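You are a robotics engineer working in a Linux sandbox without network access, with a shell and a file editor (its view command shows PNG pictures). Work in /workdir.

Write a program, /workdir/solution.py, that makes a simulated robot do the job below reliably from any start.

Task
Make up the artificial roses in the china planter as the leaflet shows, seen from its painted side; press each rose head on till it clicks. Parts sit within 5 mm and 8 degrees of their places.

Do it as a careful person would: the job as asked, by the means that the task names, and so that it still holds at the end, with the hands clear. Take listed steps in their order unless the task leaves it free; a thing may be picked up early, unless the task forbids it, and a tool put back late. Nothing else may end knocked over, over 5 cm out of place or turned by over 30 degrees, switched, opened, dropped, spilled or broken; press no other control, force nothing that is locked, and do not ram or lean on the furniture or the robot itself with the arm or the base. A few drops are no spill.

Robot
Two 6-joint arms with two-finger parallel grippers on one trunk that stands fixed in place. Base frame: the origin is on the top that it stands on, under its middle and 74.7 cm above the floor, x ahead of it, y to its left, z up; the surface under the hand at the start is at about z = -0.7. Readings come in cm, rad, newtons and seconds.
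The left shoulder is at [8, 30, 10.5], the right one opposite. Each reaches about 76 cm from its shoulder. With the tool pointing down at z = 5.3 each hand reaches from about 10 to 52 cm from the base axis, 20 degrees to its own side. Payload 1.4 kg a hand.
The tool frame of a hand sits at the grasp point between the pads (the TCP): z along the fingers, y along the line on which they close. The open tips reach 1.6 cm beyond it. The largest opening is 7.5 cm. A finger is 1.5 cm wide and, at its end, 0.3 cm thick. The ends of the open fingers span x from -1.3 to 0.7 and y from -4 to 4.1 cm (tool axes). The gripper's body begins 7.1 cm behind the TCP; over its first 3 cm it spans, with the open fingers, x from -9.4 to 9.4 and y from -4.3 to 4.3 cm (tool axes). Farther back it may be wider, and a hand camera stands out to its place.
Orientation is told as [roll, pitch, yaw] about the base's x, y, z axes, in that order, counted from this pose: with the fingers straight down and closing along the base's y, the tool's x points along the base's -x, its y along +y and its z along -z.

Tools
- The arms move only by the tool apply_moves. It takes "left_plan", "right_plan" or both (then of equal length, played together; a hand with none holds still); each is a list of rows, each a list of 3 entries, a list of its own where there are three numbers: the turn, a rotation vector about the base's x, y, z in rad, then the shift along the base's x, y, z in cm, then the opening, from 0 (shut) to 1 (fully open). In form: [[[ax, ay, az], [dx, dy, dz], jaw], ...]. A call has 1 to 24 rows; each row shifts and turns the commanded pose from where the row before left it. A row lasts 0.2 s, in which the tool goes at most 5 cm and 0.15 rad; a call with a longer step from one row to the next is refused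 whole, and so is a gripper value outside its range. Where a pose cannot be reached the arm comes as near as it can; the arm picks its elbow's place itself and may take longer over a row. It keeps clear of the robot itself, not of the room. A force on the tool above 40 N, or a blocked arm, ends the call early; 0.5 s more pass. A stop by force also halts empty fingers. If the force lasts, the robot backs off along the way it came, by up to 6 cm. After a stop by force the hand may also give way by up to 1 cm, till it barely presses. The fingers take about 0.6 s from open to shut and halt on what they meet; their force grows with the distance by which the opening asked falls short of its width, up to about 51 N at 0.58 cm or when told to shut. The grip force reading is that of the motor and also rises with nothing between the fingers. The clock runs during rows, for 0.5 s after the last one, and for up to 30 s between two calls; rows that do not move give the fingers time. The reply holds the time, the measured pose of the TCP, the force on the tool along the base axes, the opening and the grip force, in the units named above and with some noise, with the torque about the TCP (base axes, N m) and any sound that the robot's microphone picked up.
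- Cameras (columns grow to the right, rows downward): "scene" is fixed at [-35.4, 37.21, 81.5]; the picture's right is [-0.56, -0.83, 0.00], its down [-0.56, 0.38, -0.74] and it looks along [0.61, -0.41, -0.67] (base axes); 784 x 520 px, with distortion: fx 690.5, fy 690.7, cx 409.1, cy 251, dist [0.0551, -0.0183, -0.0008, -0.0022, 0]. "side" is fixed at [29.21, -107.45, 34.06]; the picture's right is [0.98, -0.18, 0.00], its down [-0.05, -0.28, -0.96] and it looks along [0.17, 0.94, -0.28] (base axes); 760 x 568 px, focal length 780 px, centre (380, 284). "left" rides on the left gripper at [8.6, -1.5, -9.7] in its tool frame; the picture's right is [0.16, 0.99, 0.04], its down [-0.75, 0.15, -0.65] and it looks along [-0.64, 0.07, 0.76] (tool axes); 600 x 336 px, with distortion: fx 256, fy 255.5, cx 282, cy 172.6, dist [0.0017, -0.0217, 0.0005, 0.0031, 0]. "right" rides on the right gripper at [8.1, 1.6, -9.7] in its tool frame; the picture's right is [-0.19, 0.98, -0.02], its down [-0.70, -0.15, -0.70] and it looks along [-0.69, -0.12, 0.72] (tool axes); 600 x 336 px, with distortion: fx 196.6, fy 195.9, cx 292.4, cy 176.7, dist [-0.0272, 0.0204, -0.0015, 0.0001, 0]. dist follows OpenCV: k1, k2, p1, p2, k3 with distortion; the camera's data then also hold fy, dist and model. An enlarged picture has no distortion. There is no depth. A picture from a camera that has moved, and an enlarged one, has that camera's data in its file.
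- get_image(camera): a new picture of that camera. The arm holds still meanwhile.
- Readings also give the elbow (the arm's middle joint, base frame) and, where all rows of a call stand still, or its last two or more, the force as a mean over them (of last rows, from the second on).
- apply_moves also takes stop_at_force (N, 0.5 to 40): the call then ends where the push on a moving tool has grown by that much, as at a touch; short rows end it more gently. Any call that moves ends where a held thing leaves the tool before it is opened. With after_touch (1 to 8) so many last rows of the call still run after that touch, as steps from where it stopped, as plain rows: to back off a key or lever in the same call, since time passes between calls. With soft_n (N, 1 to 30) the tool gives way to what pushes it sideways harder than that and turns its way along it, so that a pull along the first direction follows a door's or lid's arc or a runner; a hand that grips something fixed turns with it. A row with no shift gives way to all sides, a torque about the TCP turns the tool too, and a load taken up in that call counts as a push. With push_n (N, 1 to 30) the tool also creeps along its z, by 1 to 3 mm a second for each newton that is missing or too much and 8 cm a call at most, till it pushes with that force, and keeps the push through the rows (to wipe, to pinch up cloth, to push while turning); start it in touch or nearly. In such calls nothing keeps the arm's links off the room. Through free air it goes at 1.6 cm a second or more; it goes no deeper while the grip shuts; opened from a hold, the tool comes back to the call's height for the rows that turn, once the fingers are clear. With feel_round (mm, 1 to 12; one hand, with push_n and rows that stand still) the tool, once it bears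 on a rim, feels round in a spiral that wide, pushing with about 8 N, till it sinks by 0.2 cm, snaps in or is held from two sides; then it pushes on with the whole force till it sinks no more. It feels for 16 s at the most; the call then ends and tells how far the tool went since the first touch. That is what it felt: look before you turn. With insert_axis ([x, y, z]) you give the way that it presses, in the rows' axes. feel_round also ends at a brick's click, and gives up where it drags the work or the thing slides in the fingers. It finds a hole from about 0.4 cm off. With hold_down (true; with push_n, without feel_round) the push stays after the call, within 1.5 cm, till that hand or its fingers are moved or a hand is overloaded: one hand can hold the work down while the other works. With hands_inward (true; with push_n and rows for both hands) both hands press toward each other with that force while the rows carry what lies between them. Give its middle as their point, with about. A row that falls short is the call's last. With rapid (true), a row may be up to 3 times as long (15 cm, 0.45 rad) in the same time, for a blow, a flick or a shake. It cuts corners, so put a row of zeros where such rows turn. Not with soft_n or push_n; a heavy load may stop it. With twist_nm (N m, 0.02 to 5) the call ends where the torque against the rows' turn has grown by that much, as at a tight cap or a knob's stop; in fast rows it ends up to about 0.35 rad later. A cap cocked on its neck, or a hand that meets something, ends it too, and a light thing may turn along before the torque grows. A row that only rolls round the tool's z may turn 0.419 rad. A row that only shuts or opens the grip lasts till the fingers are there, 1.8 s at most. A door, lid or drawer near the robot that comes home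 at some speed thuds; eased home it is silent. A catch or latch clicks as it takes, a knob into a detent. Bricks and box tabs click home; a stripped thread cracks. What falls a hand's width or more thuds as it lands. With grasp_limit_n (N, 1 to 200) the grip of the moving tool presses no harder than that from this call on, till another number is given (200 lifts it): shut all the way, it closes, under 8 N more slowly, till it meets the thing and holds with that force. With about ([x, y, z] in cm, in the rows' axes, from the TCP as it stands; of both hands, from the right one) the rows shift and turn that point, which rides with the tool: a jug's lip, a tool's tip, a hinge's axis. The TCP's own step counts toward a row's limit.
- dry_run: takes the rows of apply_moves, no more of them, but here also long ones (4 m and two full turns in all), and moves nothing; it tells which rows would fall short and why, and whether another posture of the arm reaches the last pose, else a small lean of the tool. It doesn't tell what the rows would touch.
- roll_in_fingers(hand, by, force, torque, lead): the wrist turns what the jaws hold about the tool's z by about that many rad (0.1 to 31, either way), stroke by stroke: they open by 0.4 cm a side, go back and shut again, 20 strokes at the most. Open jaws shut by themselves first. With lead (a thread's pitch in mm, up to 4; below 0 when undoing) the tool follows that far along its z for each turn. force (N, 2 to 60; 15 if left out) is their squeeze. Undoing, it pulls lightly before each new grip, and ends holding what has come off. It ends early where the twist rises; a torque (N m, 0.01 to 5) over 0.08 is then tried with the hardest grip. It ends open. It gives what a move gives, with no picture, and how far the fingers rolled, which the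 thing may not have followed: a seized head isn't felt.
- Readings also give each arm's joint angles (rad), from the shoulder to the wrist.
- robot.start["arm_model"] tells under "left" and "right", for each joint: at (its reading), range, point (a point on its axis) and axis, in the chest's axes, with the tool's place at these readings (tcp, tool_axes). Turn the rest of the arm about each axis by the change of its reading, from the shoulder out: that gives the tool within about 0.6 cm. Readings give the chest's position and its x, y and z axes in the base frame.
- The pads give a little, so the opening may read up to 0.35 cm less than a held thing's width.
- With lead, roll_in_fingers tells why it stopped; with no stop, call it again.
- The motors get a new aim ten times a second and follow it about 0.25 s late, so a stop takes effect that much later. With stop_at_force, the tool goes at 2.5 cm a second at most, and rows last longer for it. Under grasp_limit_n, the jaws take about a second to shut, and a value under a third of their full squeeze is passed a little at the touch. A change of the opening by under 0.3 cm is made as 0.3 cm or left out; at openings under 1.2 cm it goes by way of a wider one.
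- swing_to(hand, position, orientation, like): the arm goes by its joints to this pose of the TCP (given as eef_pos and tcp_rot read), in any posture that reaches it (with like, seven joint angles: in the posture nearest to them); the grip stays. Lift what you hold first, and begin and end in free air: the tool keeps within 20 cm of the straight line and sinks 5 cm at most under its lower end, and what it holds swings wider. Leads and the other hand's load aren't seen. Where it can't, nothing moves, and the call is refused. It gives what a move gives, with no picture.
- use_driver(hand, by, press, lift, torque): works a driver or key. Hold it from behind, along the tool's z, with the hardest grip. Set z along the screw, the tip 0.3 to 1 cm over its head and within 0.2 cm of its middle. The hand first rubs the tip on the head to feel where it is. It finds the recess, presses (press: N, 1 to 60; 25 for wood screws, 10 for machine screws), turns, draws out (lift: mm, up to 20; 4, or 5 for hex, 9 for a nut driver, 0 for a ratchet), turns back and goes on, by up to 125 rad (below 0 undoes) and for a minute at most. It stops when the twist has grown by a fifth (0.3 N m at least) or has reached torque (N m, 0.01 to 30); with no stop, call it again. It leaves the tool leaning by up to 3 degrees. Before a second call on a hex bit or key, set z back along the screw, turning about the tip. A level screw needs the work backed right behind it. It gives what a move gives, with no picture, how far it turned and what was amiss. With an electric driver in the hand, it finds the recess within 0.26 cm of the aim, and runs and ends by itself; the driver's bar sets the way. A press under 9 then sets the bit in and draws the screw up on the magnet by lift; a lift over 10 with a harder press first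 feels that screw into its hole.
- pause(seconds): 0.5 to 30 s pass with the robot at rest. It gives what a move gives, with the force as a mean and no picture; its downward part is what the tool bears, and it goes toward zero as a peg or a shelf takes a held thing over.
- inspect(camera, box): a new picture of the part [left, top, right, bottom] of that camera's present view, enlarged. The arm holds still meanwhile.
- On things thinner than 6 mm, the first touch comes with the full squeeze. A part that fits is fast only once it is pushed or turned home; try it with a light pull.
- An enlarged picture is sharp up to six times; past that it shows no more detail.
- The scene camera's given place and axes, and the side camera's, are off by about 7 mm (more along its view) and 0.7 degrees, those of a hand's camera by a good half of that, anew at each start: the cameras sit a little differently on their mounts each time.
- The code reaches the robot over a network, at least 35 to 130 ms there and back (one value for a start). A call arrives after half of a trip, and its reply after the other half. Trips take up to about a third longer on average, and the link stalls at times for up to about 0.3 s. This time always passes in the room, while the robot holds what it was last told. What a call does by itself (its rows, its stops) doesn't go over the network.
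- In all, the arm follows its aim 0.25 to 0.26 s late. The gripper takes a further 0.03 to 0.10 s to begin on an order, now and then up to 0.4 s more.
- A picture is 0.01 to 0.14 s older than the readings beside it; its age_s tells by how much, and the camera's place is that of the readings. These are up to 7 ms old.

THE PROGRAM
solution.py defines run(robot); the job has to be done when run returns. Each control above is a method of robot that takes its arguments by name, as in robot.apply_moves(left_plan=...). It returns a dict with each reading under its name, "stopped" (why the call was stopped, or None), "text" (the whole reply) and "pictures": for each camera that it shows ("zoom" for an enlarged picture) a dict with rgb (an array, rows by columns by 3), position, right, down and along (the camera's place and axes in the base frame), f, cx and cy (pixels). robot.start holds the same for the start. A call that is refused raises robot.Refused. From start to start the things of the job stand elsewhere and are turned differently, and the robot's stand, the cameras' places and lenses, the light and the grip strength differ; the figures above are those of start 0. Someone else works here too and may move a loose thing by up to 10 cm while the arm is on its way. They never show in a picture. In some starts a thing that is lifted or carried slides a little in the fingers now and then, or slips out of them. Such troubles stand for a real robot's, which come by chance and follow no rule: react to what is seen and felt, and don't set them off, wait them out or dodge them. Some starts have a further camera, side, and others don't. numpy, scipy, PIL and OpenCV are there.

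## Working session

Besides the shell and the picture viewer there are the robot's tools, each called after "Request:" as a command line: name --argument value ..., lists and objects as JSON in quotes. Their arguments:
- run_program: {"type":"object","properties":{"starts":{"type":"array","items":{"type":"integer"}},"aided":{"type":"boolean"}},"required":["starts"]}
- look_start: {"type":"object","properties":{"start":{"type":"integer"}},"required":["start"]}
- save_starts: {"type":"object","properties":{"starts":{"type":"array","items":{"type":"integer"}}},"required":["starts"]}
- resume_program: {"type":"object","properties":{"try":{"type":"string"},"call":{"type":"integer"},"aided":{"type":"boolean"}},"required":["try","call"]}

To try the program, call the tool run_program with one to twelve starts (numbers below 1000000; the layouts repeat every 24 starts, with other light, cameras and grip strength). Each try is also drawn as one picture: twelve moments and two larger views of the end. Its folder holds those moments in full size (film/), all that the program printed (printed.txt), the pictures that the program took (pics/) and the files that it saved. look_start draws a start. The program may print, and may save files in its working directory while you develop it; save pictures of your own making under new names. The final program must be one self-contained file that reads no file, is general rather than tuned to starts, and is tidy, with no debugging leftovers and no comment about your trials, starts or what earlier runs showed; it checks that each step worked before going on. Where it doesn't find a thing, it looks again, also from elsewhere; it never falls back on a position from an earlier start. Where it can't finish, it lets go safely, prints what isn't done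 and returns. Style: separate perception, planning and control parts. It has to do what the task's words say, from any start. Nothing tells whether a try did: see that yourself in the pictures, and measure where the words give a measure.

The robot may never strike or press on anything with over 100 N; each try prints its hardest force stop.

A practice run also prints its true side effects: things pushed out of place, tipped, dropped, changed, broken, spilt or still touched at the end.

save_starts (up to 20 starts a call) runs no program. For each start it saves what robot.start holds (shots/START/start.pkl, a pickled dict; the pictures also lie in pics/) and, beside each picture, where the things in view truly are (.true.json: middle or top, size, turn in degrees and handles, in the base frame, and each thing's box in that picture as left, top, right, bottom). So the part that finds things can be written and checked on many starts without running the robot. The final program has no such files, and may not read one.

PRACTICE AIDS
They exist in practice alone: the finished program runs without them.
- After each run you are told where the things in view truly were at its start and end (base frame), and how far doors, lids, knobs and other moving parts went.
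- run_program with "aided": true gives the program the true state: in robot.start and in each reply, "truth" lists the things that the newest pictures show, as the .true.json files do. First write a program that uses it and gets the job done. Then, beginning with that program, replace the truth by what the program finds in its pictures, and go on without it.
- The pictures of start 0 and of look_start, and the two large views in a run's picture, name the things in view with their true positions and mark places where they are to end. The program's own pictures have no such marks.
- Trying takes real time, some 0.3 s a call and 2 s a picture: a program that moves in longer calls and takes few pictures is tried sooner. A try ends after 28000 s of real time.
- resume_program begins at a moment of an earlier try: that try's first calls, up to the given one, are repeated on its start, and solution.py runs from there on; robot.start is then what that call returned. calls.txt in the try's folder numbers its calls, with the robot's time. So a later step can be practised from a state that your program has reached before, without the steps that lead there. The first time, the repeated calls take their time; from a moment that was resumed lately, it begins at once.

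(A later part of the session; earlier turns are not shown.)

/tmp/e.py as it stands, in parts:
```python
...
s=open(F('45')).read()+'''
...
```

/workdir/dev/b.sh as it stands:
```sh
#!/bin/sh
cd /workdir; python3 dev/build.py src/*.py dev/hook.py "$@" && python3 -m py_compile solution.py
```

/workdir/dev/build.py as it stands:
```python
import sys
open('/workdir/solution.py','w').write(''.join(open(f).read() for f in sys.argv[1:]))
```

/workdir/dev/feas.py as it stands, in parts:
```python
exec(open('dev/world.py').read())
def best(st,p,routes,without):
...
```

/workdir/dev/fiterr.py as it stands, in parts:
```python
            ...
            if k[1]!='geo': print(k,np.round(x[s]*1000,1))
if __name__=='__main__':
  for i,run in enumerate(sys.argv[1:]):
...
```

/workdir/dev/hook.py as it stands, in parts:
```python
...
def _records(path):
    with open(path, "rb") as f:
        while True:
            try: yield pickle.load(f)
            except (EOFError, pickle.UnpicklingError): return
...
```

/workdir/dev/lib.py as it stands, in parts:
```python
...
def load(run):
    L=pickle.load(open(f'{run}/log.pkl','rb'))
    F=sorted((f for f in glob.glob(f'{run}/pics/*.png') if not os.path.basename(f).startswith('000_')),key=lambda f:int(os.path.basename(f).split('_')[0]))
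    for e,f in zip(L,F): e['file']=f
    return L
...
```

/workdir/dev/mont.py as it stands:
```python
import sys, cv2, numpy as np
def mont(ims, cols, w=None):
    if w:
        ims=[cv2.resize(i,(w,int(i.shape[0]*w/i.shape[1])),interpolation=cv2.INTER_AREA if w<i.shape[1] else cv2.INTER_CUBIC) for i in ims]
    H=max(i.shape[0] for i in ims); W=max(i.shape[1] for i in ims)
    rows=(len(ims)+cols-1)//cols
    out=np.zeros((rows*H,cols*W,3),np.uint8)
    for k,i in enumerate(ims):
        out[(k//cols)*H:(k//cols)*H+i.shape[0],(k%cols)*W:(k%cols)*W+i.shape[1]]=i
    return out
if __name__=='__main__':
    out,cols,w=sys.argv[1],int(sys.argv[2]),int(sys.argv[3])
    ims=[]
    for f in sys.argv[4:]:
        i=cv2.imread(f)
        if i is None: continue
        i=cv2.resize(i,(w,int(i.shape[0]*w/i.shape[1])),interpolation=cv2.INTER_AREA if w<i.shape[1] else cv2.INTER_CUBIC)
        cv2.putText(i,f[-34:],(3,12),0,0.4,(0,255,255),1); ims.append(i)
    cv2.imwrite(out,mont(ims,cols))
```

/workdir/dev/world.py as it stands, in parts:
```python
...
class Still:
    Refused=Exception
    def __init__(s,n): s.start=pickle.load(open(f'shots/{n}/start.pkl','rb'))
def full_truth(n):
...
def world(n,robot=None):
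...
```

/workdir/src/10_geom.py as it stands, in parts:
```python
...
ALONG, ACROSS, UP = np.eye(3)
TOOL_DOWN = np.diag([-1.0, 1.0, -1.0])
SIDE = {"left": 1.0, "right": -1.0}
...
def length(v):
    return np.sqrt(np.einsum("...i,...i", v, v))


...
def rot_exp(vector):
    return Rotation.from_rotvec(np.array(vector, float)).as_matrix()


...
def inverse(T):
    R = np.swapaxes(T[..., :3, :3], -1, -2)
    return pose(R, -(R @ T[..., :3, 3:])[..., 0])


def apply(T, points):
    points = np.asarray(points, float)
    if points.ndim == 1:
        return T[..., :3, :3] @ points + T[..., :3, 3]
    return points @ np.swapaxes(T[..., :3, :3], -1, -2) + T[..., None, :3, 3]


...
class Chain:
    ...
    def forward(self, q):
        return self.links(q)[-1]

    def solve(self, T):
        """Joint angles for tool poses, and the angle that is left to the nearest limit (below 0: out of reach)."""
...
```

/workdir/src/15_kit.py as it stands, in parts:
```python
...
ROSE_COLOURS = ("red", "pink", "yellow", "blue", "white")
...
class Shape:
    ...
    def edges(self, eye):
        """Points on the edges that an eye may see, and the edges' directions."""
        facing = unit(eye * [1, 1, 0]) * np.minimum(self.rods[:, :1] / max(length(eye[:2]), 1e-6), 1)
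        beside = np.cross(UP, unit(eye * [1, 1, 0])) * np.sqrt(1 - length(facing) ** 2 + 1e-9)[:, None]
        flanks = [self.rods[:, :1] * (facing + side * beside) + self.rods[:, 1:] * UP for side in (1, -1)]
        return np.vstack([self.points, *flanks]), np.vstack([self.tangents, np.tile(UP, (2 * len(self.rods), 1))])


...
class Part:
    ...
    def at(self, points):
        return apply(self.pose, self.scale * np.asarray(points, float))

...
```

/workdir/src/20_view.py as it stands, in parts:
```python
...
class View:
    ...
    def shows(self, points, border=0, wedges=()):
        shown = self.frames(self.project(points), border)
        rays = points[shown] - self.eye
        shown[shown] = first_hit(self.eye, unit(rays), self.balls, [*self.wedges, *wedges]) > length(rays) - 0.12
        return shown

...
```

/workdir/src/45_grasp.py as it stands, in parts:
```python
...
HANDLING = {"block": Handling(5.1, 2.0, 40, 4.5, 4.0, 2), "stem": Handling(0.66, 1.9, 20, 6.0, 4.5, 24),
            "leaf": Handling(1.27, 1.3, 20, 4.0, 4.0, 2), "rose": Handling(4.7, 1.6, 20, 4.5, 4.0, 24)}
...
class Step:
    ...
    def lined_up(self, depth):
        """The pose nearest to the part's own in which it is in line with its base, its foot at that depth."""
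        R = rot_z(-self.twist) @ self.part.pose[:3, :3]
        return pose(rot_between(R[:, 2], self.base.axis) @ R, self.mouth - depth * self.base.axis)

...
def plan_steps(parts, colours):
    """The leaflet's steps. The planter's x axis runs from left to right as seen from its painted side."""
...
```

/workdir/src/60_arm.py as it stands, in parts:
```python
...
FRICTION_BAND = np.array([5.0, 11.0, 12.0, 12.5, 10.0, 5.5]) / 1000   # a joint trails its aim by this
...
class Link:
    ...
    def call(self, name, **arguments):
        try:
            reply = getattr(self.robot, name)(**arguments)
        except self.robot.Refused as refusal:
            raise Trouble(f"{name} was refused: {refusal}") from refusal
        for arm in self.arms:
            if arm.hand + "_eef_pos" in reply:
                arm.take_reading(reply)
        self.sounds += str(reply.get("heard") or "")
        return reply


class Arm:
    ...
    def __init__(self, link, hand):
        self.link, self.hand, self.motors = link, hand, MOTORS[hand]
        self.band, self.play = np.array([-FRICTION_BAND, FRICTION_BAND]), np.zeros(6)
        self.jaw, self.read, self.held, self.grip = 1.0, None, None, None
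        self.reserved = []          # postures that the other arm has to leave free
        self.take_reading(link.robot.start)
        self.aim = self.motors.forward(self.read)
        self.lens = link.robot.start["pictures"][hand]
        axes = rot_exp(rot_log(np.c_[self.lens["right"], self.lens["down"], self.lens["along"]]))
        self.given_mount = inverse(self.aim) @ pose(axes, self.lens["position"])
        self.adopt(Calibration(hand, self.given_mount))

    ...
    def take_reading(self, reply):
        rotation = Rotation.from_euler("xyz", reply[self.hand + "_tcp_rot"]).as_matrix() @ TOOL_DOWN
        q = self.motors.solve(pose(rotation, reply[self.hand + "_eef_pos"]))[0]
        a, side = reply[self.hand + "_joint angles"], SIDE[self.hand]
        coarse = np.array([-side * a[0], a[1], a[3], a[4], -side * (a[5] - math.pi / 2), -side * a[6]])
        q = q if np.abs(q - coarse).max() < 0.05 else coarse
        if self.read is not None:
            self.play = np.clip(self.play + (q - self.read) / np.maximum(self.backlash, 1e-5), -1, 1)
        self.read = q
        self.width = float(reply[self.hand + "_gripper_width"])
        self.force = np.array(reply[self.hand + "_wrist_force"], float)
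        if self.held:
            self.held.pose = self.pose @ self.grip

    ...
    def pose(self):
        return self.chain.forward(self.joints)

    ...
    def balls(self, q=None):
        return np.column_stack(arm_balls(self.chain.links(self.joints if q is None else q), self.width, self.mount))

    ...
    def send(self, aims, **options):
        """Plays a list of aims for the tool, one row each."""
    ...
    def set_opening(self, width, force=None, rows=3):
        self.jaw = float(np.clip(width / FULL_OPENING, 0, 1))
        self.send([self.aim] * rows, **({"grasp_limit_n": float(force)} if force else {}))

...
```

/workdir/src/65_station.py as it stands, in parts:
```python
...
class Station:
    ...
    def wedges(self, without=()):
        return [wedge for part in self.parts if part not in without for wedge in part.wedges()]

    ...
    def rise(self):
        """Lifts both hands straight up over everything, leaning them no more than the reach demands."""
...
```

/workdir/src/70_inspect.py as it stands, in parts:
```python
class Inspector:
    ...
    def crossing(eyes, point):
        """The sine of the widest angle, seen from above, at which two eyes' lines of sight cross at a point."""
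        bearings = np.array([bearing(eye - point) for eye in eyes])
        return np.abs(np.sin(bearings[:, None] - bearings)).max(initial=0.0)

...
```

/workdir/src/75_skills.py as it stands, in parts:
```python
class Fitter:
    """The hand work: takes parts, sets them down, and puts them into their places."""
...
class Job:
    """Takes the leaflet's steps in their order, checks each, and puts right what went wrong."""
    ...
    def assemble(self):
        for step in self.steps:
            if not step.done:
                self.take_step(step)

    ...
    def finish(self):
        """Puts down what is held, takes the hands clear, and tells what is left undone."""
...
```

```bash
cd /workdir && cat > dev/fake.py <<'EOF'
exec(open('dev/world.py').read())
class Fake:
    class Refused(Exception): pass
    def __init__(s,n):
        s.start=pickle.load(open(f'shots/{n}/start.pkl','rb')); s.calls=0; s.rows=0
    def reply(s):
        r={'stopped':None}
        for a in s.st.arms:
            T=s.aim[a.hand]; q=a.motors.solve(T)[0]; s.q[a.hand]=q=np.clip(s.q[a.hand],q-FRICTION_BAND,q+FRICTION_BAND); T=a.motors.forward(q); d=SIDE[a.hand]
            r[a.hand+'_eef_pos']=T[:3,3]; r[a.hand+'_tcp_rot']=Rotation.from_matrix(T[:3,:3]@TOOL_DOWN).as_euler('xyz')
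            r[a.hand+'_joint angles']=[-d*q[0],q[1],0,q[2],q[3],math.pi/2-d*q[4],-d*q[5]]
            near=[p for p in s.st.parts if length(apply(p.pose,p.balls()[:,:3])-apply(T,[0,0,.8])).min()<2]
            r[a.hand+'_gripper_width']=max([a.jaw*7.5]+[HANDLING[p.kind].width*p.scale-.1 for p in ([a.held] if a.held else near)]); r[a.hand+'_wrist_force']=[0,0,0]
        return r
    def apply_moves(s,**k):
        s.calls+=1
        for h in SIDE:
            for t,d,j in k.get(h+'_plan',[]):
                assert length(np.array(t))<=.15 and length(np.array(d))<=5,(t,d)
                s.aim[h]=pose(rot_exp(t)@s.aim[h][:3,:3],s.aim[h][:3,3]+d); s.rows+=1
        r=s.reply()
        if 'grasp_limit_n' in k and any(a.held for a in s.st.arms): r['heard']='snap'
        return r
    def inspect(s,camera,box): return {'pictures':{'zoom':s.start['pictures'][camera]}}
class FI(Inspector):
    def __init__(s,st): s.station=st
    def fit(s,part,views,*a): return len(views)>0
    def fit_joint(s,arm,step,views,widen):
        def n(p,v):
            P=p.at(p.shape.edges(apply(inverse(p.pose),v.eye)/p.scale)[0]); P=P[length(P-step.mouth)<(20 if step.part.kind=='block' else 5)]; return int(v.shows(P,0,s.station.wedges()).sum())
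        N=[[n(p,v) for p in (step.part,step.base)] for v in views]; eyes=[v.eye for v,k in zip(views,N) if min(k)>5]
        note('  joint',widen,N,s.crossing(eyes,step.mouth),[round(length(v.eye-step.mouth)) for v in views]); return eyes
    def check(s,step):
        R=step.lined_up(step.depth); step.part.pose=R
def trial(n,verbose):
    global note
    log=[]
    def note(*a):
        log.append(' '.join(str(round(float(v),2) if isinstance(v,(float,np.floating)) else v) for v in a))
        if verbose: print(log[-1])
    f=Fake(n); job=Job(f); st=job.station=f.st=world(n,f); f.aim={a.hand:a.aim for a in st.arms}; f.q={a.hand:a.read for a in st.arms}
    if len(st.parts)!=15: print(n,'parts',len(st.parts)); return
    st.rise(); job.inspector=FI(st); job.fitter=Fitter(st,job.inspector); job.steps=plan_steps(st.parts,list(np.random.default_rng(n).permutation(ROSE_COLOURS))); t0=time.time()
    for a in st.arms: f.aim[a.hand]=a.aim=a.motors.forward(a.parked); a.send([a.aim])
    try: job.assemble()
    except Trouble as t: print(n,'GAVE UP',t)
    job.finish(); takes=[l.split() for l in log if l.startswith('take')]
    print(n,round(time.time()-t0),'s calls',f.calls,'sim',round(f.rows*.2+f.calls*.6),'takes',len(takes),'worst',sorted((float(t[t.index('tilt')-2]),t[t.index('tilt')-3]) for t in takes)[:3],sorted(set(l for l in log if 'TROUBLE' in l or 'skipped' in l)),flush=True)
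if __name__=='__main__':
    for n in sys.argv[2:]: trial(int(n),sys.argv[1]=='v')
EOF
export OMP_NUM_THREADS=1 OPENBLAS_NUM_THREADS=1; python3 dev/fake.py v 0 2>&1 | grep -v "sink\|block \[" | cut -c1-170 | head -120
```

```text
take block -1.22 right tilt 0.15 [0.   0.   5.75] [ 23.   -24.7   -0.65] None
  confirm [0. 0. 0.]
  grip [0.02 0.01 0.  ] 5.0 [0. 0. 0.]
  carry -0.75 [ 0.33  0.3   1.68  1.15 -0.15 -1.4 ]
  joint 1 [[97, 42], [110, 126], [81, 113]] 0.97 [21, 40, 51]
  dip [0.02 0.05 0.04] [0. 0. 0.]
  down 0.68 [0. 0. 0.]
  down 0.08 [0. 0. 0.]
Traceback (most recent call last):
  File "/workdir/dev/fake.py", line 50, in <module>
    for n in sys.argv[2:]: trial(int(n),sys.argv[1]=='v')
                           ~~~~~^^^^^^^^^^^^^^^^^^^^^^^^^
  File "/workdir/dev/fake.py", line 45, in trial
    try: job.assemble()
         ~~~~~~~~~~~~^^
  File "/workdir/src/75_skills.py", line 190, in assemble
    self.take_step(step)
    ~~~~~~~~~~~~~~^^^^^^
  File "/workdir/src/75_skills.py", line 203, in take_step
    self.fitter.place(arm, step)
    ~~~~~~~~~~~~~~~~~^^^^^^^^^^^
  File "/workdir/src/75_skills.py", line 160, in place
    self.let_go(arm, step.part)
    ~~~~~~~~~~~^^^^^^^^^^^^^^^^
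  File "/workdir/src/75_skills.py", line 46, in let_go
    arm.set_opening(max(opening_for(part, RELEASE), arm.jaw * FULL_OPENING), rows=4)
    ~~~~~~~~~~~~~~~^^^^^^^^^^^^^^^^^^^^^^^^^^^^^^^^^^^^^^^^^^^^^^^^^^^^^^^^^^^^^^^^^
  File "/workdir/src/60_arm.py", line 198, in set_opening
    self.send([self.aim] * rows, **({"grasp_limit_n": float(force)} if force else {}))
    ~~~~~~~~~^^^^^^^^^^^^^^^^^^^^^^^^^^^^^^^^^^^^^^^^^^^^^^^^^^^^^^^^^^^^^^^^^^^^^^^^^
  File "/workdir/src/60_arm.py", line 104, in send
    reply = self.link.call("apply_moves", **{self.hand + "_plan": rows}, **options)
  File "/workdir/src/60_arm.py", line 21, in call
    reply = getattr(self.robot, name)(**arguments)
  File "/workdir/dev/fake.py", line 21, in apply_moves
    r=s.reply()
  File "/workdir/dev/fake.py", line 13, in reply
    r[a.hand+'_gripper_width']=max([a.jaw*7.5]+[HANDLING[p.kind].width*p.scale-.1 for p in ([a.held] if a.held else near)]); r[a.hand+'_wrist_force']=[0,0,0]
                                                ~~~~~~~~^^^^^^^^
KeyError: 'planter'
```

```bash
cd /workdir && sed -i 's/near=\[p for p in s.st.parts if/near=[p for p in s.st.parts[1:] if/' dev/fake.py; export OMP_NUM_THREADS=1 OPENBLAS_NUM_THREADS=1; python3 dev/fake.py v 0 2>&1 | grep -v "sink\|block \[\|confirm\|grip\|press" | cut -c1-170 | head -120
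```

```text
take block -1.22 right tilt 0.15 [0.   0.   5.75] [ 23.   -24.7   -0.65] None
  carry -0.75 [ 0.33  0.3   1.68  1.15 -0.15 -1.4 ]
  joint 1 [[97, 42], [110, 126], [81, 113]] 0.97 [21, 40, 51]
  dip [0.02 0.05 0.04] [0. 0. 0.]
  down 0.68 [0. 0. 0.]
  down 0.08 [0. 0. 0.]
take long stem -1.47 left tilt 1.01 [-0.17 -0.29 11.81] [39.2 21.3 -0.1] None
  carry -0.47 [-1.02  0.63  1.3   0.22 -0.1  -0.07]
  joint 1 [[0, 0], [21, 47], [21, 52]] 0.83 [18, 23, 20]
  joint 0 [[14, 0], [42, 47]] 0.0 [17, 20]
  joint 0 [[14, 0], [42, 47], [42, 51]] 0.94 [17, 20, 21]
  joint 0 [[40, 45], [38, 46]] 0.94 [14, 21]
take medium stem -1.15 left tilt 0.75 [-0.24 -0.14  8.29] [40.2 17.2 -0.1] None
  carry -0.71 [-0.92  0.64  1.26  0.5   0.16  0.17]
  joint 1 [[18, 15], [20, 48]] 0.99 [18, 25]
  joint 0 [[40, 35], [41, 47]] 0.99 [16, 25]
  joint 0 [[8, 46], [5, 39]] 0.0 [14, 25]
take medium stem -1.49 right tilt 0.62 [ 0.12 -0.2  11.93] [42.4  5.  -0.1] None
  carry -0.87 [ 0.06 -0.11  2.01  0.66 -0.2  -0.3 ]
  joint 1 [[18, 9], [23, 44]] 0.87 [21, 33]
  joint 0 [[42, 43], [38, 36]] 0.87 [33, 20]
  joint 0 [[41, 38], [42, 44]] 0.87 [33, 15]
take short stem -0.97 left tilt 0.75 [-0.24 -0.14  8.29] [40.9  13.1  -0.15] None
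  carry -0.48 [-0.87  0.47  1.53  0.41  0.19  0.21]
  joint 1 [[20, 15], [22, 41]] 0.95 [18, 27]
  joint 0 [[38, 41], [40, 40]] 0.95 [17, 27]
  joint 0 [[8, 45], [5, 34]] 0.0 [14, 27]
take short stem -0.85 right tilt 0.62 [ 0.16 -0.16  9.53] [41.6   9.1  -0.15] None
  carry -0.74 [-0.11 -0.07  2.08  0.57 -0.31 -0.44]
  joint 1 [[18, 23], [23, 39]] 0.99 [19, 33]
  joint 0 [[42, 38], [38, 33]] 0.99 [33, 18]
  joint 0 [[14, 33], [17, 41]] 0.99 [33, 14]
take leaf -1.65 right tilt 0.6 [ 0.5  -0.1   1.99] [50.2   3.3  -0.75] None
  carry -0.96 [ 0.51 -0.04  1.94  0.7   0.32  0.46]
  joint 1 [[31, 54], [27, 54]] 1.0 [15, 25]
  joint 0 [[39, 54], [41, 50]] 1.0 [25, 14]
  joint 0 [[12, 0], [20, 26]] 0.0 [25, 13]
take leaf -2.15 right tilt 0.4 [-0.35  0.    2.08] [14.9  14.4  -0.75] None
  carry -1.52 [ 0.13  0.06  1.79  0.9  -0.01 -0.03]
  joint 1 [[22, 54], [25, 54]] 0.99 [16, 27]
  joint 0 [[28, 54], [33, 18]] 0.99 [27, 14]
  joint 0 [[9, 0], [20, 37]] 0.0 [27, 12]
take leaf -2.26 left tilt 0.2 [-0.16  0.07  2.13] [24.5  30.1  -0.75] [18.18  9.74 -0.65]
  carry -0.49 [-1.05 -0.06  2.32  0.75  0.15  0.84]
take leaf -0.68 right tilt 0.5 [ 0.43 -0.    2.04] [18.19  9.74 -0.8 ] None
  carry -0.54 [ 0.28 -0.02  1.75  0.92  0.05  0.11]
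  joint 1 [[30, 38], [35, 53]] 0.99 [15, 25]
  joint 0 [[36, 53], [33, 28]] 0.99 [25, 14]
  joint 0 [[14, 0], [21, 26]] 0.0 [25, 12]
take yellow rose -3.73 right tilt 0.0 [-0.    0.    2.65] [ 50.1  -20.1   -0.75] [ 21.41 -20.01  -0.65]
  carry -0.53 [ 0.73 -0.13  2.37  0.9   0.01 -0.68]
take yellow rose -0.7 left tilt 0.6 [ 0.28 -0.    2.56] [ 21.38 -20.05  -0.82] None
  carry -0.5 [-0.88  0.6   1.06  0.9   0.15  0.22]
  joint 1 [[21, 50], [24, 44]] 0.9 [15, 26]
  joint 0 [[21, 50], [24, 44]] 0.89 [14, 26]
take pink rose -1.08 right tilt 0.6 [ 0.07 -0.27  2.56] [ 31.6  -48.1   -0.75] None
  carry -0.91 [ 0.1  -0.02  1.86  0.83  0.39  0.63]
  joint 1 [[21, 50], [19, 30]] 0.83 [15, 32]
  joint 0 [[25, 30], [21, 50]] 0.83 [32, 14]
take white rose -1.01 right tilt 0.6 [0.24 0.14 2.56] [ 63.2  -41.9   -0.75] None
  carry -0.82 [ 0.27  0.05  1.64  1.05 -0.49 -0.84]
  joint 1 [[20, 44], [34, 42]] 1.0 [15, 27]
  joint 0 [[25, 42], [20, 44]] 1.0 [27, 14]
take red rose -1.13 right tilt 0.6 [0.2  0.2  2.56] [ 56.5  -33.3   -0.75] None
  carry -0.86 [-0.02  0.03  1.66  1.09 -0.48 -0.87]
  joint 1 [[21, 44], [34, 37]] 1.0 [15, 22]
  joint 0 [[25, 37], [21, 44]] 1.0 [22, 14]
take blue rose -1.1 right tilt 0.6 [-0.24 -0.14  2.56] [ 34.6  -36.6   -0.75] None
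  carry -0.66 [ 0.19 -0.05  1.63  1.02 -0.27 -0.42]
  joint 1 [[20, 44], [34, 42]] 0.88 [15, 24]
  joint 0 [[25, 42], [20, 44]] 0.87 [24, 14]
0 16 s calls 409 sim 755 takes 16 worst [(-3.73, 'rose'), (-2.26, 'leaf'), (-2.15, 'leaf')] []
```

```bash
cd /workdir && export OMP_NUM_THREADS=1 OPENBLAS_NUM_THREADS=1; (python3 dev/fake.py q $(seq 1 23) > /tmp/fake.txt 2>&1 &) ; dev/b.sh
```

```text
(no output)
```

Request:
run_program --starts '[0,2,3,9]' --aided true

```text
start 0: the program ran to its end; ended at 1357 s after 859 calls; force stops 0; side effects: none; picture: runs/028_start0/film.png
truly, at the start (base frame, cm): china planter middle [39.2, -20.8, 2.2], turned -81.0 degrees; stem block middle [23.0, -24.7, 2.4], turned -71.0 degrees; short flower stem middle [40.9, 13.1, 5.7], turned -80.0 degrees; medium flower stem middle [42.4, 5.0, 7.4], turned -80.0 degrees; leaf pair middle [50.2, 3.3, 0.2], turned -171.0 degrees; long flower stem middle [39.2, 21.3, 9.1], turned -80.0 degrees; leaf pair middle [14.9, 14.4, 0.2], turned 76.0 degrees; medium flower stem middle [40.2, 17.2, 7.4], turned -80.0 degrees; leaf pair middle [24.5, 30.1, 0.2], turned -115.0 degrees; short flower stem middle [41.6, 9.1, 5.7], turned -80.0 degrees; yellow rose head middle [50.1, -20.1, 1.0], turned 112.0 degrees; white rose head middle [63.2, -41.9, 1.0], turned 136.0 degrees; blue rose head middle [34.6, -36.6, 1.0], turned 9.0 degrees; red rose head middle [56.5, -33.3, 1.0], turned 170.0 degrees; pink rose head middle [31.6, -48.1, 1.0], turned -133.0 degrees; rose planter leaflet middle [67.7, -8.5, 13.1], turned -79.0 degrees
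truly, at the end (base frame, cm): china planter middle [39.2, -20.9, 2.2], turned -81.0 degrees; stem block middle [39.2, -20.9, 3.4], turned 99.0 degrees; short flower stem middle [37.7, -11.2, 6.1], turned -85.0 degrees; medium flower stem middle [40.0, -25.8, 7.8], turned -99.0 degrees; leaf pair middle [38.5, -16.1, 10.7], turned 105.0 degrees; long flower stem middle [39.3, -20.9, 9.5], turned -115.0 degrees; leaf pair middle [40.0, -25.9, 10.7], turned -76.0 degrees; medium flower stem middle [38.5, -16.1, 7.8], turned 127.0 degrees; leaf pair middle [39.2, -20.9, 14.1], turned -76.0 degrees; short flower stem middle [40.9, -30.7, 6.1], turned -99.0 degrees; yellow rose head middle [37.7, -11.2, 12.7], turned 73.0 degrees; white rose head middle [63.2, -41.9, 1.0], turned 136.0 degrees; blue rose head middle [34.6, -36.6, 1.0], turned 9.0 degrees; red rose head middle [56.5, -33.3, 1.0], turned 170.0 degrees; pink rose head middle [26.3, -44.1, 1.0], turned -114.0 degrees
The roses are not made up: no free way for the left arm
Not done: the pink rose is not in its place
Not done: the white rose is not in its place
Not done: the red rose is not in its place
Not done: the blue rose is not in its place

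start 2: the program ran to its end; ended at 1101 s after 769 calls; force stops 0; side effects: none; picture: runs/028_start2/film.png
truly, at the start (base frame, cm): china planter middle [36.4, -1.9, 2.6], turned -97.0 degrees; stem block middle [20.1, -16.9, 2.7], turned -118.0 degrees; short flower stem middle [43.2, 9.7, 5.9], turned -90.0 degrees; medium flower stem middle [43.2, 21.5, 7.5], turned -90.0 degrees; leaf pair middle [48.6, 8.9, 0.7], turned -15.0 degrees; long flower stem middle [42.9, 25.4, 9.1], turned -90.0 degrees; leaf pair middle [18.4, 14.2, 0.7], turned -142.0 degrees; medium flower stem middle [43.2, 13.6, 7.5], turned -90.0 degrees; leaf pair middle [26.0, 36.9, 0.7], turned -82.0 degrees; short flower stem middle [43.2, 17.5, 5.9], turned -90.0 degrees; blue rose head middle [39.5, -49.5, 2.4], turned -38.0 degrees; yellow rose head middle [15.3, -36.6, 1.5], turned -121.0 degrees; white rose head middle [44.7, -28.2, 1.5], turned -9.0 degrees; red rose head middle [34.7, -35.7, 2.4], turned -149.0 degrees; pink rose head middle [46.7, -59.8, 1.5], turned -97.0 degrees; rose planter leaflet middle [64.1, -8.9, 13.6], turned -91.0 degrees
truly, at the end (base frame, cm): china planter middle [36.5, -1.9, 2.6], turned -97.0 degrees; stem block middle [36.5, -2.0, 3.7], turned -97.0 degrees; short flower stem middle [35.3, -11.2, 6.3], turned -53.0 degrees; medium flower stem middle [37.1, 2.7, 7.9], turned -157.0 degrees; leaf pair middle [25.2, -0.7, 0.7], turned -29.0 degrees; long flower stem middle [36.6, -2.1, 9.5], turned -142.0 degrees; leaf pair middle [37.1, 2.7, 10.6], turned 85.0 degrees; medium flower stem middle [36.0, -6.6, 7.9], turned -82.0 degrees; leaf pair middle [26.0, 36.9, 0.7], turned -82.0 degrees; short flower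 stem middle [37.7, 7.4, 6.3], turned -113.0 degrees; blue rose head middle [39.5, -49.5, 2.4], turned -38.0 degrees; yellow rose head middle [15.3, -36.6, 1.5], turned -121.0 degrees; white rose head middle [44.7, -28.2, 1.5], turned -9.0 degrees; red rose head middle [34.7, -35.7, 2.4], turned -149.0 degrees; pink rose head middle [46.7, -59.8, 1.5], turned -97.0 degrees
The roses are not made up: the leaf did not go onto the medium stem
Not done: the leaf is not in its place
Not done: the leaf is not in its place
Not done: the blue rose is not in its place
Not done: the pink rose is not in its place
Not done: the yellow rose is not in its place
Not done: the red rose is not in its place
Not done: the white rose is not in its place

start 3: the program ran to its end; ended at 1664 s after 1131 calls; force stops 0; side effects: none; picture: runs/028_start3/film.png
truly, at the start (base frame, cm): china planter middle [40.7, -20.7, 2.5], turned -82.0 degrees; stem block middle [26.8, -23.5, 2.7], turned 82.0 degrees; short flower stem middle [37.9, 15.5, 6.3], turned -77.0 degrees; medium flower stem middle [39.8, 6.7, 8.1], turned -77.0 degrees; leaf pair middle [18.9, -6.4, 0.4], turned -80.0 degrees; long flower stem middle [36.6, 19.8, 9.9], turned -77.0 degrees; leaf pair middle [21.5, 25.2, 0.4], turned -69.0 degrees; medium flower stem middle [40.8, 2.4, 8.1], turned -77.0 degrees; leaf pair middle [49.7, -10.3, 0.4], turned -153.0 degrees; short flower stem middle [38.8, 11.1, 6.3], turned -77.0 degrees; blue rose head middle [48.3, -40.1, 2.3], turned -7.0 degrees; pink rose head middle [23.3, -41.8, 1.2], turned -22.0 degrees; red rose head middle [31.0, -66.0, 1.2], turned 122.0 degrees; yellow rose head middle [65.9, -42.6, 1.2], turned 86.0 degrees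; white rose head middle [27.1, -53.4, 1.2], turned 47.0 degrees
truly, at the end (base frame, cm): china planter middle [40.7, -20.7, 2.5], turned -82.0 degrees; stem block middle [40.7, -20.8, 3.7], turned 98.0 degrees; short flower stem middle [39.1, -10.4, 6.7], turned -84.0 degrees; medium flower stem middle [39.9, -15.5, 8.5], turned -84.0 degrees; leaf pair middle [40.0, -15.5, 11.7], turned -79.0 degrees; long flower stem middle [40.5, -21.0, 10.3], turned -127.0 degrees; leaf pair middle [41.2, -26.3, 11.7], turned -85.0 degrees; medium flower stem middle [41.3, -26.2, 8.5], turned -97.0 degrees; leaf pair middle [40.4, -21.2, 15.3], turned -81.0 degrees; short flower stem middle [42.1, -31.5, 6.7], turned -97.0 degrees; blue rose head middle [39.0, -10.5, 13.8], turned 15.0 degrees; pink rose head middle [39.9, -15.5, 17.4], turned 47.0 degrees; red rose head middle [40.3, -21.3, 21.0], turned -171.0 degrees; yellow rose head middle [41.2, -26.5, 17.4], turned 108.0 degrees; white rose head middle [42.0, -31.6, 13.8], turned 83.0 degrees

start 9: the program ran to its end; ended at 603 s after 345 calls; force stops 0; side effects: none; picture: runs/028_start9/film.png
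truly, at the start (base frame, cm): china planter middle [48.2, 18.9, 2.3], turned -89.0 degrees; stem block middle [31.2, 24.0, 2.5], turned 79.0 degrees; short flower stem middle [50.7, 55.2, 6.0], turned -96.0 degrees; medium flower stem middle [49.7, 46.7, 7.7], turned -96.0 degrees; leaf pair middle [41.6, 64.2, 0.3], turned -73.0 degrees; long flower stem middle [50.8, 59.4, 9.4], turned -96.0 degrees; leaf pair middle [14.4, 41.2, 0.3], turned -133.0 degrees; medium flower stem middle [50.2, 50.9, 7.7], turned -96.0 degrees; leaf pair middle [35.3, 46.4, 1.3], turned -92.0 degrees; short flower stem middle [49.2, 42.5, 6.0], turned -96.0 degrees; blue rose head middle [49.6, -8.0, 1.2], turned 128.0 degrees; pink rose head middle [39.5, -3.3, 2.2], turned -100.0 degrees; red rose head middle [35.7, -29.4, 1.2], turned -8.0 degrees; yellow rose head middle [41.1, -16.3, 2.2], turned 134.0 degrees; white rose head middle [25.2, -3.0, 1.2], turned -59.0 degrees
truly, at the end (base frame, cm): china planter middle [23.4, 44.6, 3.1], turned 52.0 degrees; stem block middle [30.4, 18.9, 2.5], turned 141.0 degrees; short flower stem middle [50.7, 55.2, 6.0], turned -96.0 degrees; medium flower stem middle [49.7, 46.7, 7.7], turned -96.0 degrees; leaf pair middle [41.6, 64.2, 0.3], turned -73.0 degrees; long flower stem middle [50.8, 59.4, 9.4], turned -96.0 degrees; leaf pair middle [12.8, 40.6, 0.3], turned -119.0 degrees; medium flower stem middle [50.2, 50.9, 7.7], turned -96.0 degrees; leaf pair middle [35.3, 46.4, 1.3], turned -92.0 degrees; short flower stem middle [49.2, 42.5, 6.0], turned -96.0 degrees; blue rose head middle [49.6, -8.0, 1.2], turned 128.0 degrees; pink rose head middle [39.5, -3.3, 2.2], turned -100.0 degrees; red rose head middle [35.7, -29.4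, 1.2], turned -8.0 degrees; yellow rose head middle [41.1, -16.3, 2.2], turned 134.0 degrees; white rose head middle [25.2, -3.0, 1.2], turned -59.0 degrees
The roses are not made up: no free way for the left arm
Not done: the block is not in its place
Not done: the long stem is not in its place
Not done: the medium stem is not in its place
Not done: the medium stem is not in its place
Not done: the short stem is not in its place
Not done: the short stem is not in its place
Not done: the leaf is not in its place
Not done: the leaf is not in its place
Not done: the leaf is not in its place
Not done: the blue rose is not in its place
Not done: the white rose is not in its place
Not done: the pink rose is not in its place
Not done: the yellow rose is not in its place
Not done: the red rose is not in its place
```

View /workdir/runs/028_start3/film.png

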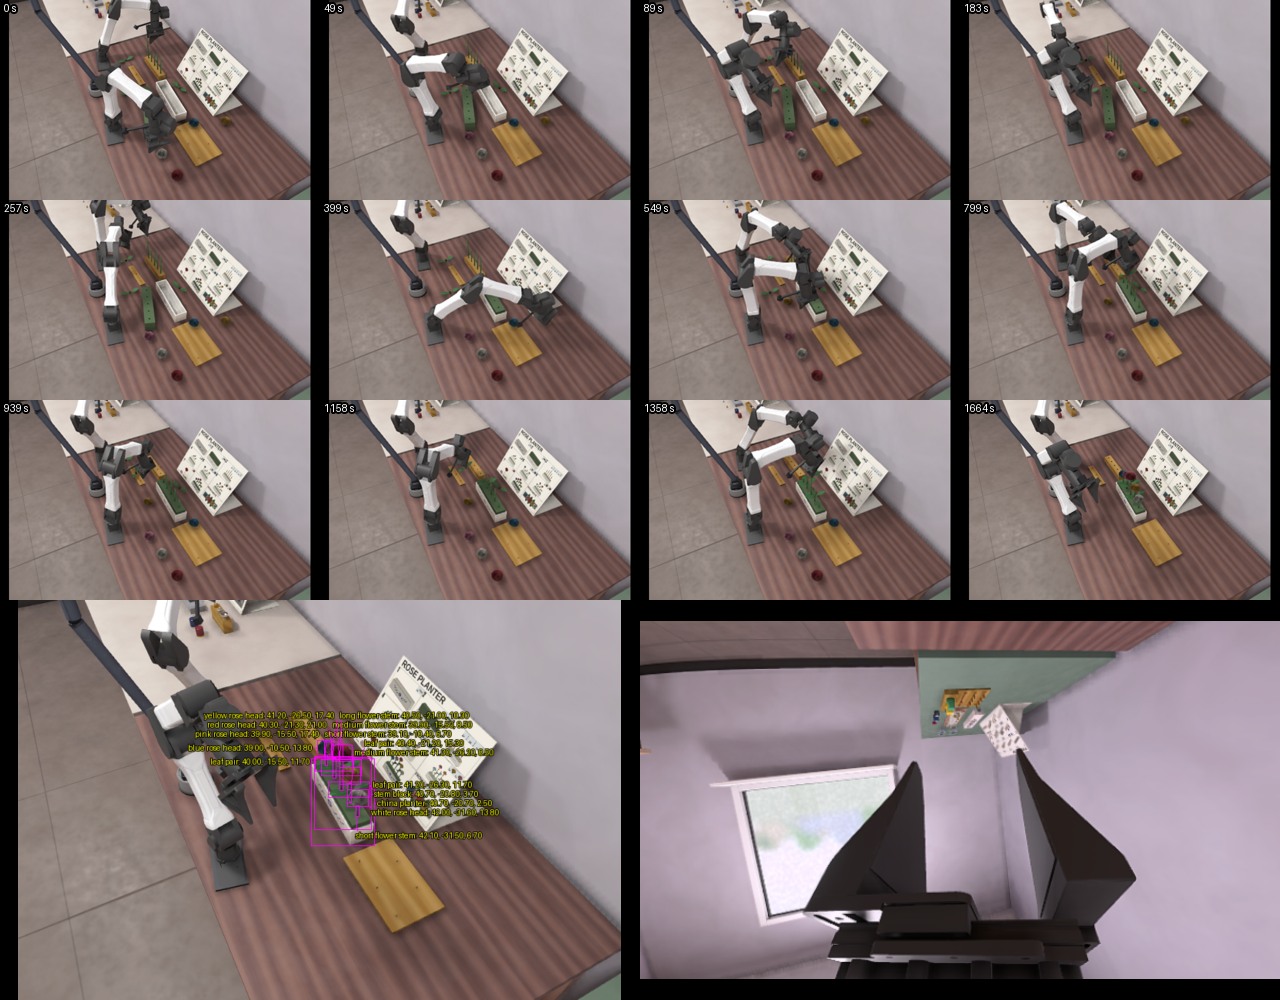

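```bash
cd /workdir; cut -c1-230 runs/028_start9/notes.txt | tail -n +18 | head -70
```

```text
[237|36|128] paint 1.0 1.0 0.19 38.2
[241|36|132]   place short stem [2.] [0.95 0.92] 0.72 [48.94 42.54  0.31] [-0.  0.]
[247|36|136]   place medium stem [1.84] [0.87 0.88] 0.61 [49.42 46.79  0.28] [-0.  0.]
[251|37|140]   place medium stem [1.85] [0.88 0.88] 0.62 [49.84 51.05  0.3 ] [0. 0.]
[257|37|144]   place short stem [1.91] [0.95 0.89] 0.6 [50.31 55.18  0.28] [0. 0.]
[262|37|148]   place long stem [2.02] [0.85 0.89] 0.68 [50.74 59.52  0.08] [-0.03  0.01]
[267|38|152]   place leaf [1.65 0.9  0.98 1.05] [0.8  0.76] 0.88 [13.96 41.09 -0.32] [-0.04  0.03]
[272|38|156]   place leaf [1.64 0.84 0.86 1.09] [0.8  0.81] 0.85 [34.97 46.32  0.64] [-0.04  0.  ]
[277|39|160]   place leaf [1.55 0.85 0.75 0.84] [0.77 0.76] 0.83 [41.13 64.26 -0.32] [-0.03 -0.01]
[284|40|164]   place red rose [1.16 0.78 0.85 0.69 0.84 0.85 0.89 0.85] [] 0.99 [ 35.66 -29.74  -0.15] [-0.04 -0.01]
[290|41|168]   place pink rose [1.14 0.94 0.94 0.88 0.48 0.81 0.92 0.62] [] 0.99 [39.39 -3.29  0.74] [ 0.   -0.04]
[295|42|172]   place yellow rose [1.18 0.88 0.93 0.76 0.58 0.7  0.8  0.76] [] 0.97 [ 40.94 -16.44   1.  ] [ 0.02 -0.06]
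[301|42|176]   place blue rose [1.38 1.17 0.85 0.66 0.76 0.95 1.19 0.8 ] [] 1.0 [49.37 -7.97 -0.19] [-0.01 -0.03]
[307|43|180]   place white rose [0.99 0.81 0.68 0.63 0.63 0.87 0.78 0.86] [] 0.94 [25.39 -3.37 -0.19] [-0.08 -0.03]
[309|43|182] colours 0.07 ['blue', 'pink', 'red', 'yellow', 'white']
[313|44|184] colours 0.07 ['blue', 'pink', 'red', 'yellow', 'white']
[313|44|184] take block -1.53 left tilt 0.25 [0.   0.   5.87] [30.66 24.04 -0.2 ] None
[321|44|188]   place block [1.69] [0.97] 0.98 [30.89 24.24 -0.22] [-0. -0.]
[321|44|188]   confirm [ 0.23  0.19 -0.04]
[327|44|194]   grip [ 0.01  0.01 -0.04] 5.22 [-1.7  0.5 -0.6]
[330|44|196]   !! apply_moves stopped in row 5 (left hand): the held thing left the tool; the commanded pose is now the measured one None
[330|44|196] TROUBLE the left arm stopped short: stopped in row 5 (left hand): the held thing left the tool; the commanded pose is now the measured one
[331|44|197]   carry -0.9 [-0.25  0.67  1.14  1.25  0.23  1.28]
[339|44|203]   joint 1 [0.33 0.27 0.15 0.91 0.95 0.83] [0.0, 0.98] rel [ 0.04 -0.53  5.78] tilt [-0.31  0.13] [-0.03 -0.  ] twist 0.0 sd [0.1  0.08 0.05] slip [-0.13 -0.42  0.02] cross 0.96
[343|45|205]   joint 2 [0.29 0.34 0.16 0.32 0.93 0.95 0.83 0.95] [0.0, 0.97] rel [ 0.02 -0.28  5.57] tilt [-0.34  0.14] [-0.03 -0.  ] twist -0.03 sd [0.08 0.06 0.04] slip [ 0.26 -0.49  0.11] cross 0.99
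[346|46|207]   joint 3 [0.36 0.31 0.08 0.29 0.41 0.86 0.95 0.83 0.96 0.92] [0.0, 0.96] rel [-0.28  0.05  6.06] tilt [-0.36  0.08] [-0.03 -0.  ] twist -0.01 sd [0.07 0.06 0.04] slip [ 0.37 -0.61 -0.53] cross 0.99
[351|46|213]   dip [-0.14  0.02 -0.12] [3.2 0.6 1.3]
[355|46|215]   block [-0.09 -0.1   0.18] [-1.5  0.  -1.3]
[356|46|216]   block [0.14 0.1  0.38] [-0.9  1.  -0.4]
[357|46|217]   block [-0.09  0.08  0.24] [-0.2  0.6  0.6]
[358|46|218]   block [-0.02  0.06  0.24] [ 0.2 -0.4  1. ]
[358|46|219]   down 0.81 [ 0.4 -0.7  0.7]
[359|46|220]   down 0.25 [ 0.1 -0.2  1.7]
[369|47|225]   place block [0.2] [0.46 0.39] 0.0 [48.24 18.81  1.03] [-0.03 -0.02]
[379|47|229]   place block [0.11] [0.19 0.55] 0.0 [47.57 18.23 -0.12] [-0.03  0.02]
[390|47|232]   !! apply_moves None thud
[414|48|251] block [0.5, 0.37, 0.28] [1.3, 0.74]
[420|48|255]   place block [2.] [0.98 0.98] 0.98 [29.91 24.09 -0.29] [-0.01  0.  ]
[420|48|255] check block offset 18.84 high -0.65 twist -0.18 False
[420|48|255] take block -1.52 left tilt 0.25 [0.   0.   5.87] [29.91 24.09 -0.29] None
[424|49|258]   place block [1.71] [0.97] 0.98 [29.98 24.2  -0.22] [-0. -0.]
[424|49|258]   confirm [ 0.1   0.06 -0.1 ]
[430|49|263]   grip [-0.11 -0.   -0.02] 5.24 [-1.7  0.1  0.1]
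[434|49|265]   carry -0.98 [-0.26  0.67  1.13  1.26  0.24  1.28]
[443|49|269]   joint 1 [0.95 0.94 0.19 0.22] [0.87, 0.04] rel [-0.34  0.02  3.43] tilt [-0.31  0.1 ] [-0.03 -0.  ] twist -0.0 sd [0.12 0.1  0.1 ] slip [0.7  0.03 1.75] cross 0.99
[451|50|273]   joint 2 [0.96 0.94 0.92 0.69 0.86 0.22 0.38 0.24] [0.87, 0.0] rel [-1.3   0.28  2.99] tilt [-0.31  0.1 ] [-0.03 -0.  ] twist -0.02 sd [0.06 0.08 0.05] slip [0.67 0.04 1.83] cross 1.0
[461|50|281]   dip [-0.15  0.04  0.13] [-1.5  0.  -2. ]
[463|50|282] TROUBLE a straight move of the left arm is out of reach
[472|50|287]   place planter [0.09] [0.24 0.28] 0.05 [50.36 19.49  0.86] [-0.03 -0.  ]
[509|52|305] planter [0.35, 0.31, 0.31] [0.83, 0.52, 0.98]
[521|52|309]   place planter [1.26] [0.51 0.53] 0.8 [63.88 18.82  0.08] [ 0. -0.]
[521|52|309]   carry -inf [-0.19  1.2   0.24  1.72  0.25  1.49]
[521|52|309] TROUBLE the block cannot be placed as it is held
[521|52|309]   carry -inf [-0.19  1.2   0.24  1.72  0.25  1.49]
[521|52|309] TROUBLE the block cannot be placed as it is held
[521|52|309]   carry -0.3 [-0.4  -0.    2.04  0.89  0.09  0.28]
[544|52|324]   place planter [1.29] [0.46 0.43] 0.82 [64.06 19.16 -0.16] [ 0. -0.]
[547|53|328]   place block [2.02] [0.98 0.98] 0.96 [30.01 18.87 -0.19] [-0.01 -0.  ]
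[548|54|328] take block -inf left tilt 0.45 [-4.07  0.    5.86] [30.01 18.87 -0.19] None
[549|54|328] TROUBLE no free way for the left arm
[556|55|332]   place block [1.93] [0.98 0.97] 0.87 [30.14 18.91 -0.38] [-0.  0.]
[556|56|332] take block -inf left tilt 0.45 [-4.1  0.   5.9] [30.14 18.91 -0.38] None
[558|57|332] TROUBLE no free way for the left arm
[564|57|336]   place planter [1.46] [0.47 0.48] 0.8 [64.21 19.4  -0.27] [ 0.   -0.01]
[569|57|340]   place block [1.89] [0.97 0.97] 0.89 [30.09 19.   -0.22] [0. 0.]
[570|58|340] take block -inf left tilt 0.45 [-4.08  0.    5.86] [30.09 19.   -0.22] None
[571|60|340] TROUBLE no free way for the left arm
[579|60|344]   place block [1.72] [0.98 0.97] 0.91 [29.97 18.92 -0.26] [-0. -0.]
[580|61|344] take block -inf left tilt 0.45 [-4.09  0.    5.88] [29.97 18.92 -0.26] None
[581|62|344] TROUBLE no free way for the left arm
```

```bash
cd /workdir && cat > dev/calls.py <<'EOF'
exec(open('dev/L.py').read())
run,a,b=sys.argv[1],int(sys.argv[2]),int(sys.argv[3]); what=sys.argv[4:] 
for c,n,k,r in _records(glob.glob(f'runs/{run}')[0]+'/calls.pkl'):
    if a<=c<=b:
        h=k.get('camera') or ('left' if 'left_plan' in k else 'right'); P=k.get(h+'_plan')
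        print(c,r.get('clock'),n[:5],h[0],(len(P),np.sum([p[1] for p in P],0),round(P[-1][2],2)) if P else '',r.get(h+'_eef_pos'),r.get(h+'_gripper_width'),r.get(h+'_finger_force'),r.get(h+'_wrist_force'),(r.get('stopped') or '')[:60],r.get('heard') or '',[(t['centre'],t['yaw'],t['tilt']) for t in r.get('truth') or [] if any(w in t['name'] for w in what)] or '')
EOF
python3 dev/calls.py 028_start9 193 203 block; head -18 runs/028_start9/notes.txt | cut -c1-200; cat /tmp/fake.txt | cut -c1-330
```

```text
193 331.8 apply l (1, array([ 0.08, -0.07,  0.06]), 0.96) [31.01, 24.32, 5.16] 7.22 0.0 [-0.3, -0.6, -0.9]   [([31.2, 24.0, 2.5], 79.0, 0)]
194 333.9 apply l (5, array([0., 0., 0.]), 0.0) [31.01, 24.29, 5.16] 5.22 34.0 [-1.7, 0.5, -0.6]   [([31.2, 24.0, 2.5], 79.0, 0)]
195 335.5 apply l (5, array([-0.04, -0.18,  2.35]), 0.0) [30.99, 24.28, 6.95] 5.22 33.3 [0.6, -0.2, -1.2]   [([31.1, 24.0, 4.3], 79.0, 0)]
196 337.1 apply l (5, array([-0.03,  0.01,  2.01]), 0.0) [31.07, 24.21, 9.2] 3.22 0.1 [-0.2, -0.1, -0.2] stopped in row 5 (left hand): the held thing left the tool;   [([31.1, 24.1, 2.5], 78.0, 0)]
197 338.5 apply l (4, array([0.05, 0.04, 1.27]), 0.0) [31.14, 24.27, 10.06] 0.0 28.1 [0.5, -0.8, -0.3]   [([31.1, 24.1, 2.5], 78.0, 0)]
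198 341.5 apply l (12, array([15.76, -5.14,  5.1 ]), 0.0) [46.68, 19.07, 16.18] 0.0 28.4 [-0.5, 0.1, 1.1]   [([31.1, 24.1, 2.5], 78.0, 0)]
199 None inspe l  None None None None   [([31.1, 24.1, 2.5], 78.0, 0)]
200 345.4 apply r (16, array([ 19.85,  41.87, -10.07]), 0.0) [36.24, -5.46, 24.8] 0.0 37.8 [-0.1, -1.3, -1.4]   [([31.1, 24.1, 2.5], 78.0, 0)]
201 None inspe r  None None None None   [([31.1, 24.1, 2.5], 78.0, 0)]
202 348.1 apply r (10, array([ 16.6 ,   4.07, -10.51]), 0.0) [52.9, -1.03, 14.66] 0.0 37.5 [-2.7, -2.3, -1.4]   [([31.1, 24.1, 2.5], 78.0, 0)]
203 None inspe r  None None None None   [([31.1, 24.1, 2.5], 78.0, 0)]
[12|2|10] face 2.5 0.71
[52|4|40] misfit [0.68 0.87 1.27] 14 [ -2.36   3.73  -2.71 -38.34 -11.71  26.68] [ 2.05 -1.53 -3.19  0.9   7.74 71.21]
[113|9|99] planter [0.77, 0.66, 0.65] [1.69, 0.77, 1.43]
[119|12|99] block [0.87, 0.75, 0.72] [1.51, 1.37, 1.27]
[125|14|99] stems 0.32 [[-0.699999988079071, -0.20000000298023224, 0.0], [-0.10000000149011612, -0.800000011920929, -0.10000000149011612], [-0.10000000149011612, -0.800000011920929, -0.100000001490116
[131|16|99] leaf [0.58, 0.56, 0.45] [1.28, 1.2, 1.21]
[136|18|99] leaf [0.56, 0.45, 0.31] [1.2, 1.21]
[140|20|99] leaf [0.56, 0.31, 0.25] [1.2]
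[144|21|99] red rose [0.88, 0.68, 0.0] [1.3, 1.1]
[151|24|99] pink rose [0.68, 0.03, 0.02] [1.1]
[159|27|99] yellow rose [0.79, 0.01, 0.01] [1.21]
[167|30|99] blue rose [0.79, 0.0, 0.0] [1.25]
[175|33|99] white rose [0.82, 0.57, 0.53] [1.2, 0.77, 0.71]
[175|33|99] redness [np.float32(0.3454845), np.float32(0.18631765)]
[224|35|118] misfit [0.81 1.21 1.5 ] 22 [ -1.51   2.18   2.67 -42.01 -10.74  27.67] [ 2.09 -3.14 -3.76  1.18  8.49 70.95]
[230|35|122]   place planter [2.03] [0.97 0.95] 0.98 [48.03 18.86 -0.25] [-0.03 -0.  ]
[235|35|126]   place block [1.89] [0.98 0.98] 0.97 [30.66 24.04 -0.2 ] [-0.  0.]
[237|36|128] paint 1.0 1.0 0.19 38.2
1 23 s calls 418 sim 768 takes 17 worst [(-2.83, 'rose'), (-2.26, 'rose'), (-1.87, 'leaf')] []
2 20 s calls 376 sim 679 takes 15 worst [(-3.45, 'rose'), (-2.21, 'leaf'), (-1.82, 'leaf')] []
3 16 s calls 390 sim 715 takes 15 worst [(-4.07, 'rose'), (-2.06, 'leaf'), (-1.72, 'leaf')] []
no leaflet
4 19 s calls 384 sim 717 takes 15 worst [(-3.16, 'leaf'), (-3.06, 'rose'), (-2.38, 'leaf')] []
5 15 s calls 384 sim 712 takes 15 worst [(-2.83, 'rose'), (-1.48, 'leaf'), (-1.44, 'stem')] []
6 17 s calls 403 sim 731 takes 16 worst [(-3.88, 'rose'), (-2.95, 'leaf'), (-1.8, 'leaf')] []
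7 16 s calls 398 sim 720 takes 16 worst [(-3.1, 'rose'), (-2.42, 'leaf'), (-1.96, 'stem')] []
8 14 s calls 374 sim 677 takes 15 worst [(-4.63, 'leaf'), (-1.76, 'leaf'), (-1.37, 'leaf')] []
9 39 s calls 376 sim 701 takes 15 worst [(-1.87, 'leaf'), (-1.73, 'rose'), (-1.53, 'stem')] []
10 32 s calls 364 sim 656 takes 14 worst [(-2.08, 'leaf'), (-1.62, 'rose'), (-1.48, 'stem')] []
11 23 s calls 400 sim 736 takes 16 worst [(-3.56, 'rose'), (-1.73, 'leaf'), (-1.69, 'leaf')] []
12 18 s calls 391 sim 717 takes 16 worst [(-2.88, 'leaf'), (-2.33, 'rose'), (-2.2, 'leaf')] []
13 14 s calls 398 sim 729 takes 16 worst [(-4.54, 'leaf'), (-2.31, 'leaf'), (-2.29, 'leaf')] []
14 22 s calls 404 sim 751 takes 16 worst [(-2.09, 'rose'), (-2.04, 'rose'), (-1.88, 'leaf')] ['skipped no free way for the left arm']
15 12 s calls 384 sim 703 takes 15 worst [(-3.34, 'leaf'), (-1.92, 'leaf'), (-1.46, 'stem')] []
16 13 s calls 369 sim 667 takes 15 worst [(-2.27, 'rose'), (-2.24, 'leaf'), (-2.17, 'leaf')] []
17 15 s calls 412 sim 755 takes 16 worst [(-2.57, 'leaf'), (-2.24, 'leaf'), (-2.12, 'rose')] []
18 12 s calls 362 sim 654 takes 14 worst [(-2.25, 'leaf'), (-1.87, 'leaf'), (-1.73, 'leaf')] []
19 15 s calls 379 sim 685 takes 15 worst [(-2.25, 'block'), (-2.21, 'rose'), (-1.9, 'leaf')] []
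no leaflet
20 15 s calls 387 sim 713 takes 15 worst [(-4.56, 'rose'), (-2.14, 'leaf'), (-1.6, 'leaf')] []
21 13 s calls 389 sim 706 takes 15 worst [(-2.04, 'rose'), (-2.03, 'leaf'), (-1.61, 'stem')] []
22 43 s calls 379 sim 706 takes 15 worst [(-19.28, 'rose'), (-2.11, 'leaf'), (-1.94, 'rose')] []
23 16 s calls 349 sim 625 takes 14 worst [(-2.55, 'rose'), (-1.99, 'leaf'), (-1.49, 'stem')] []
```

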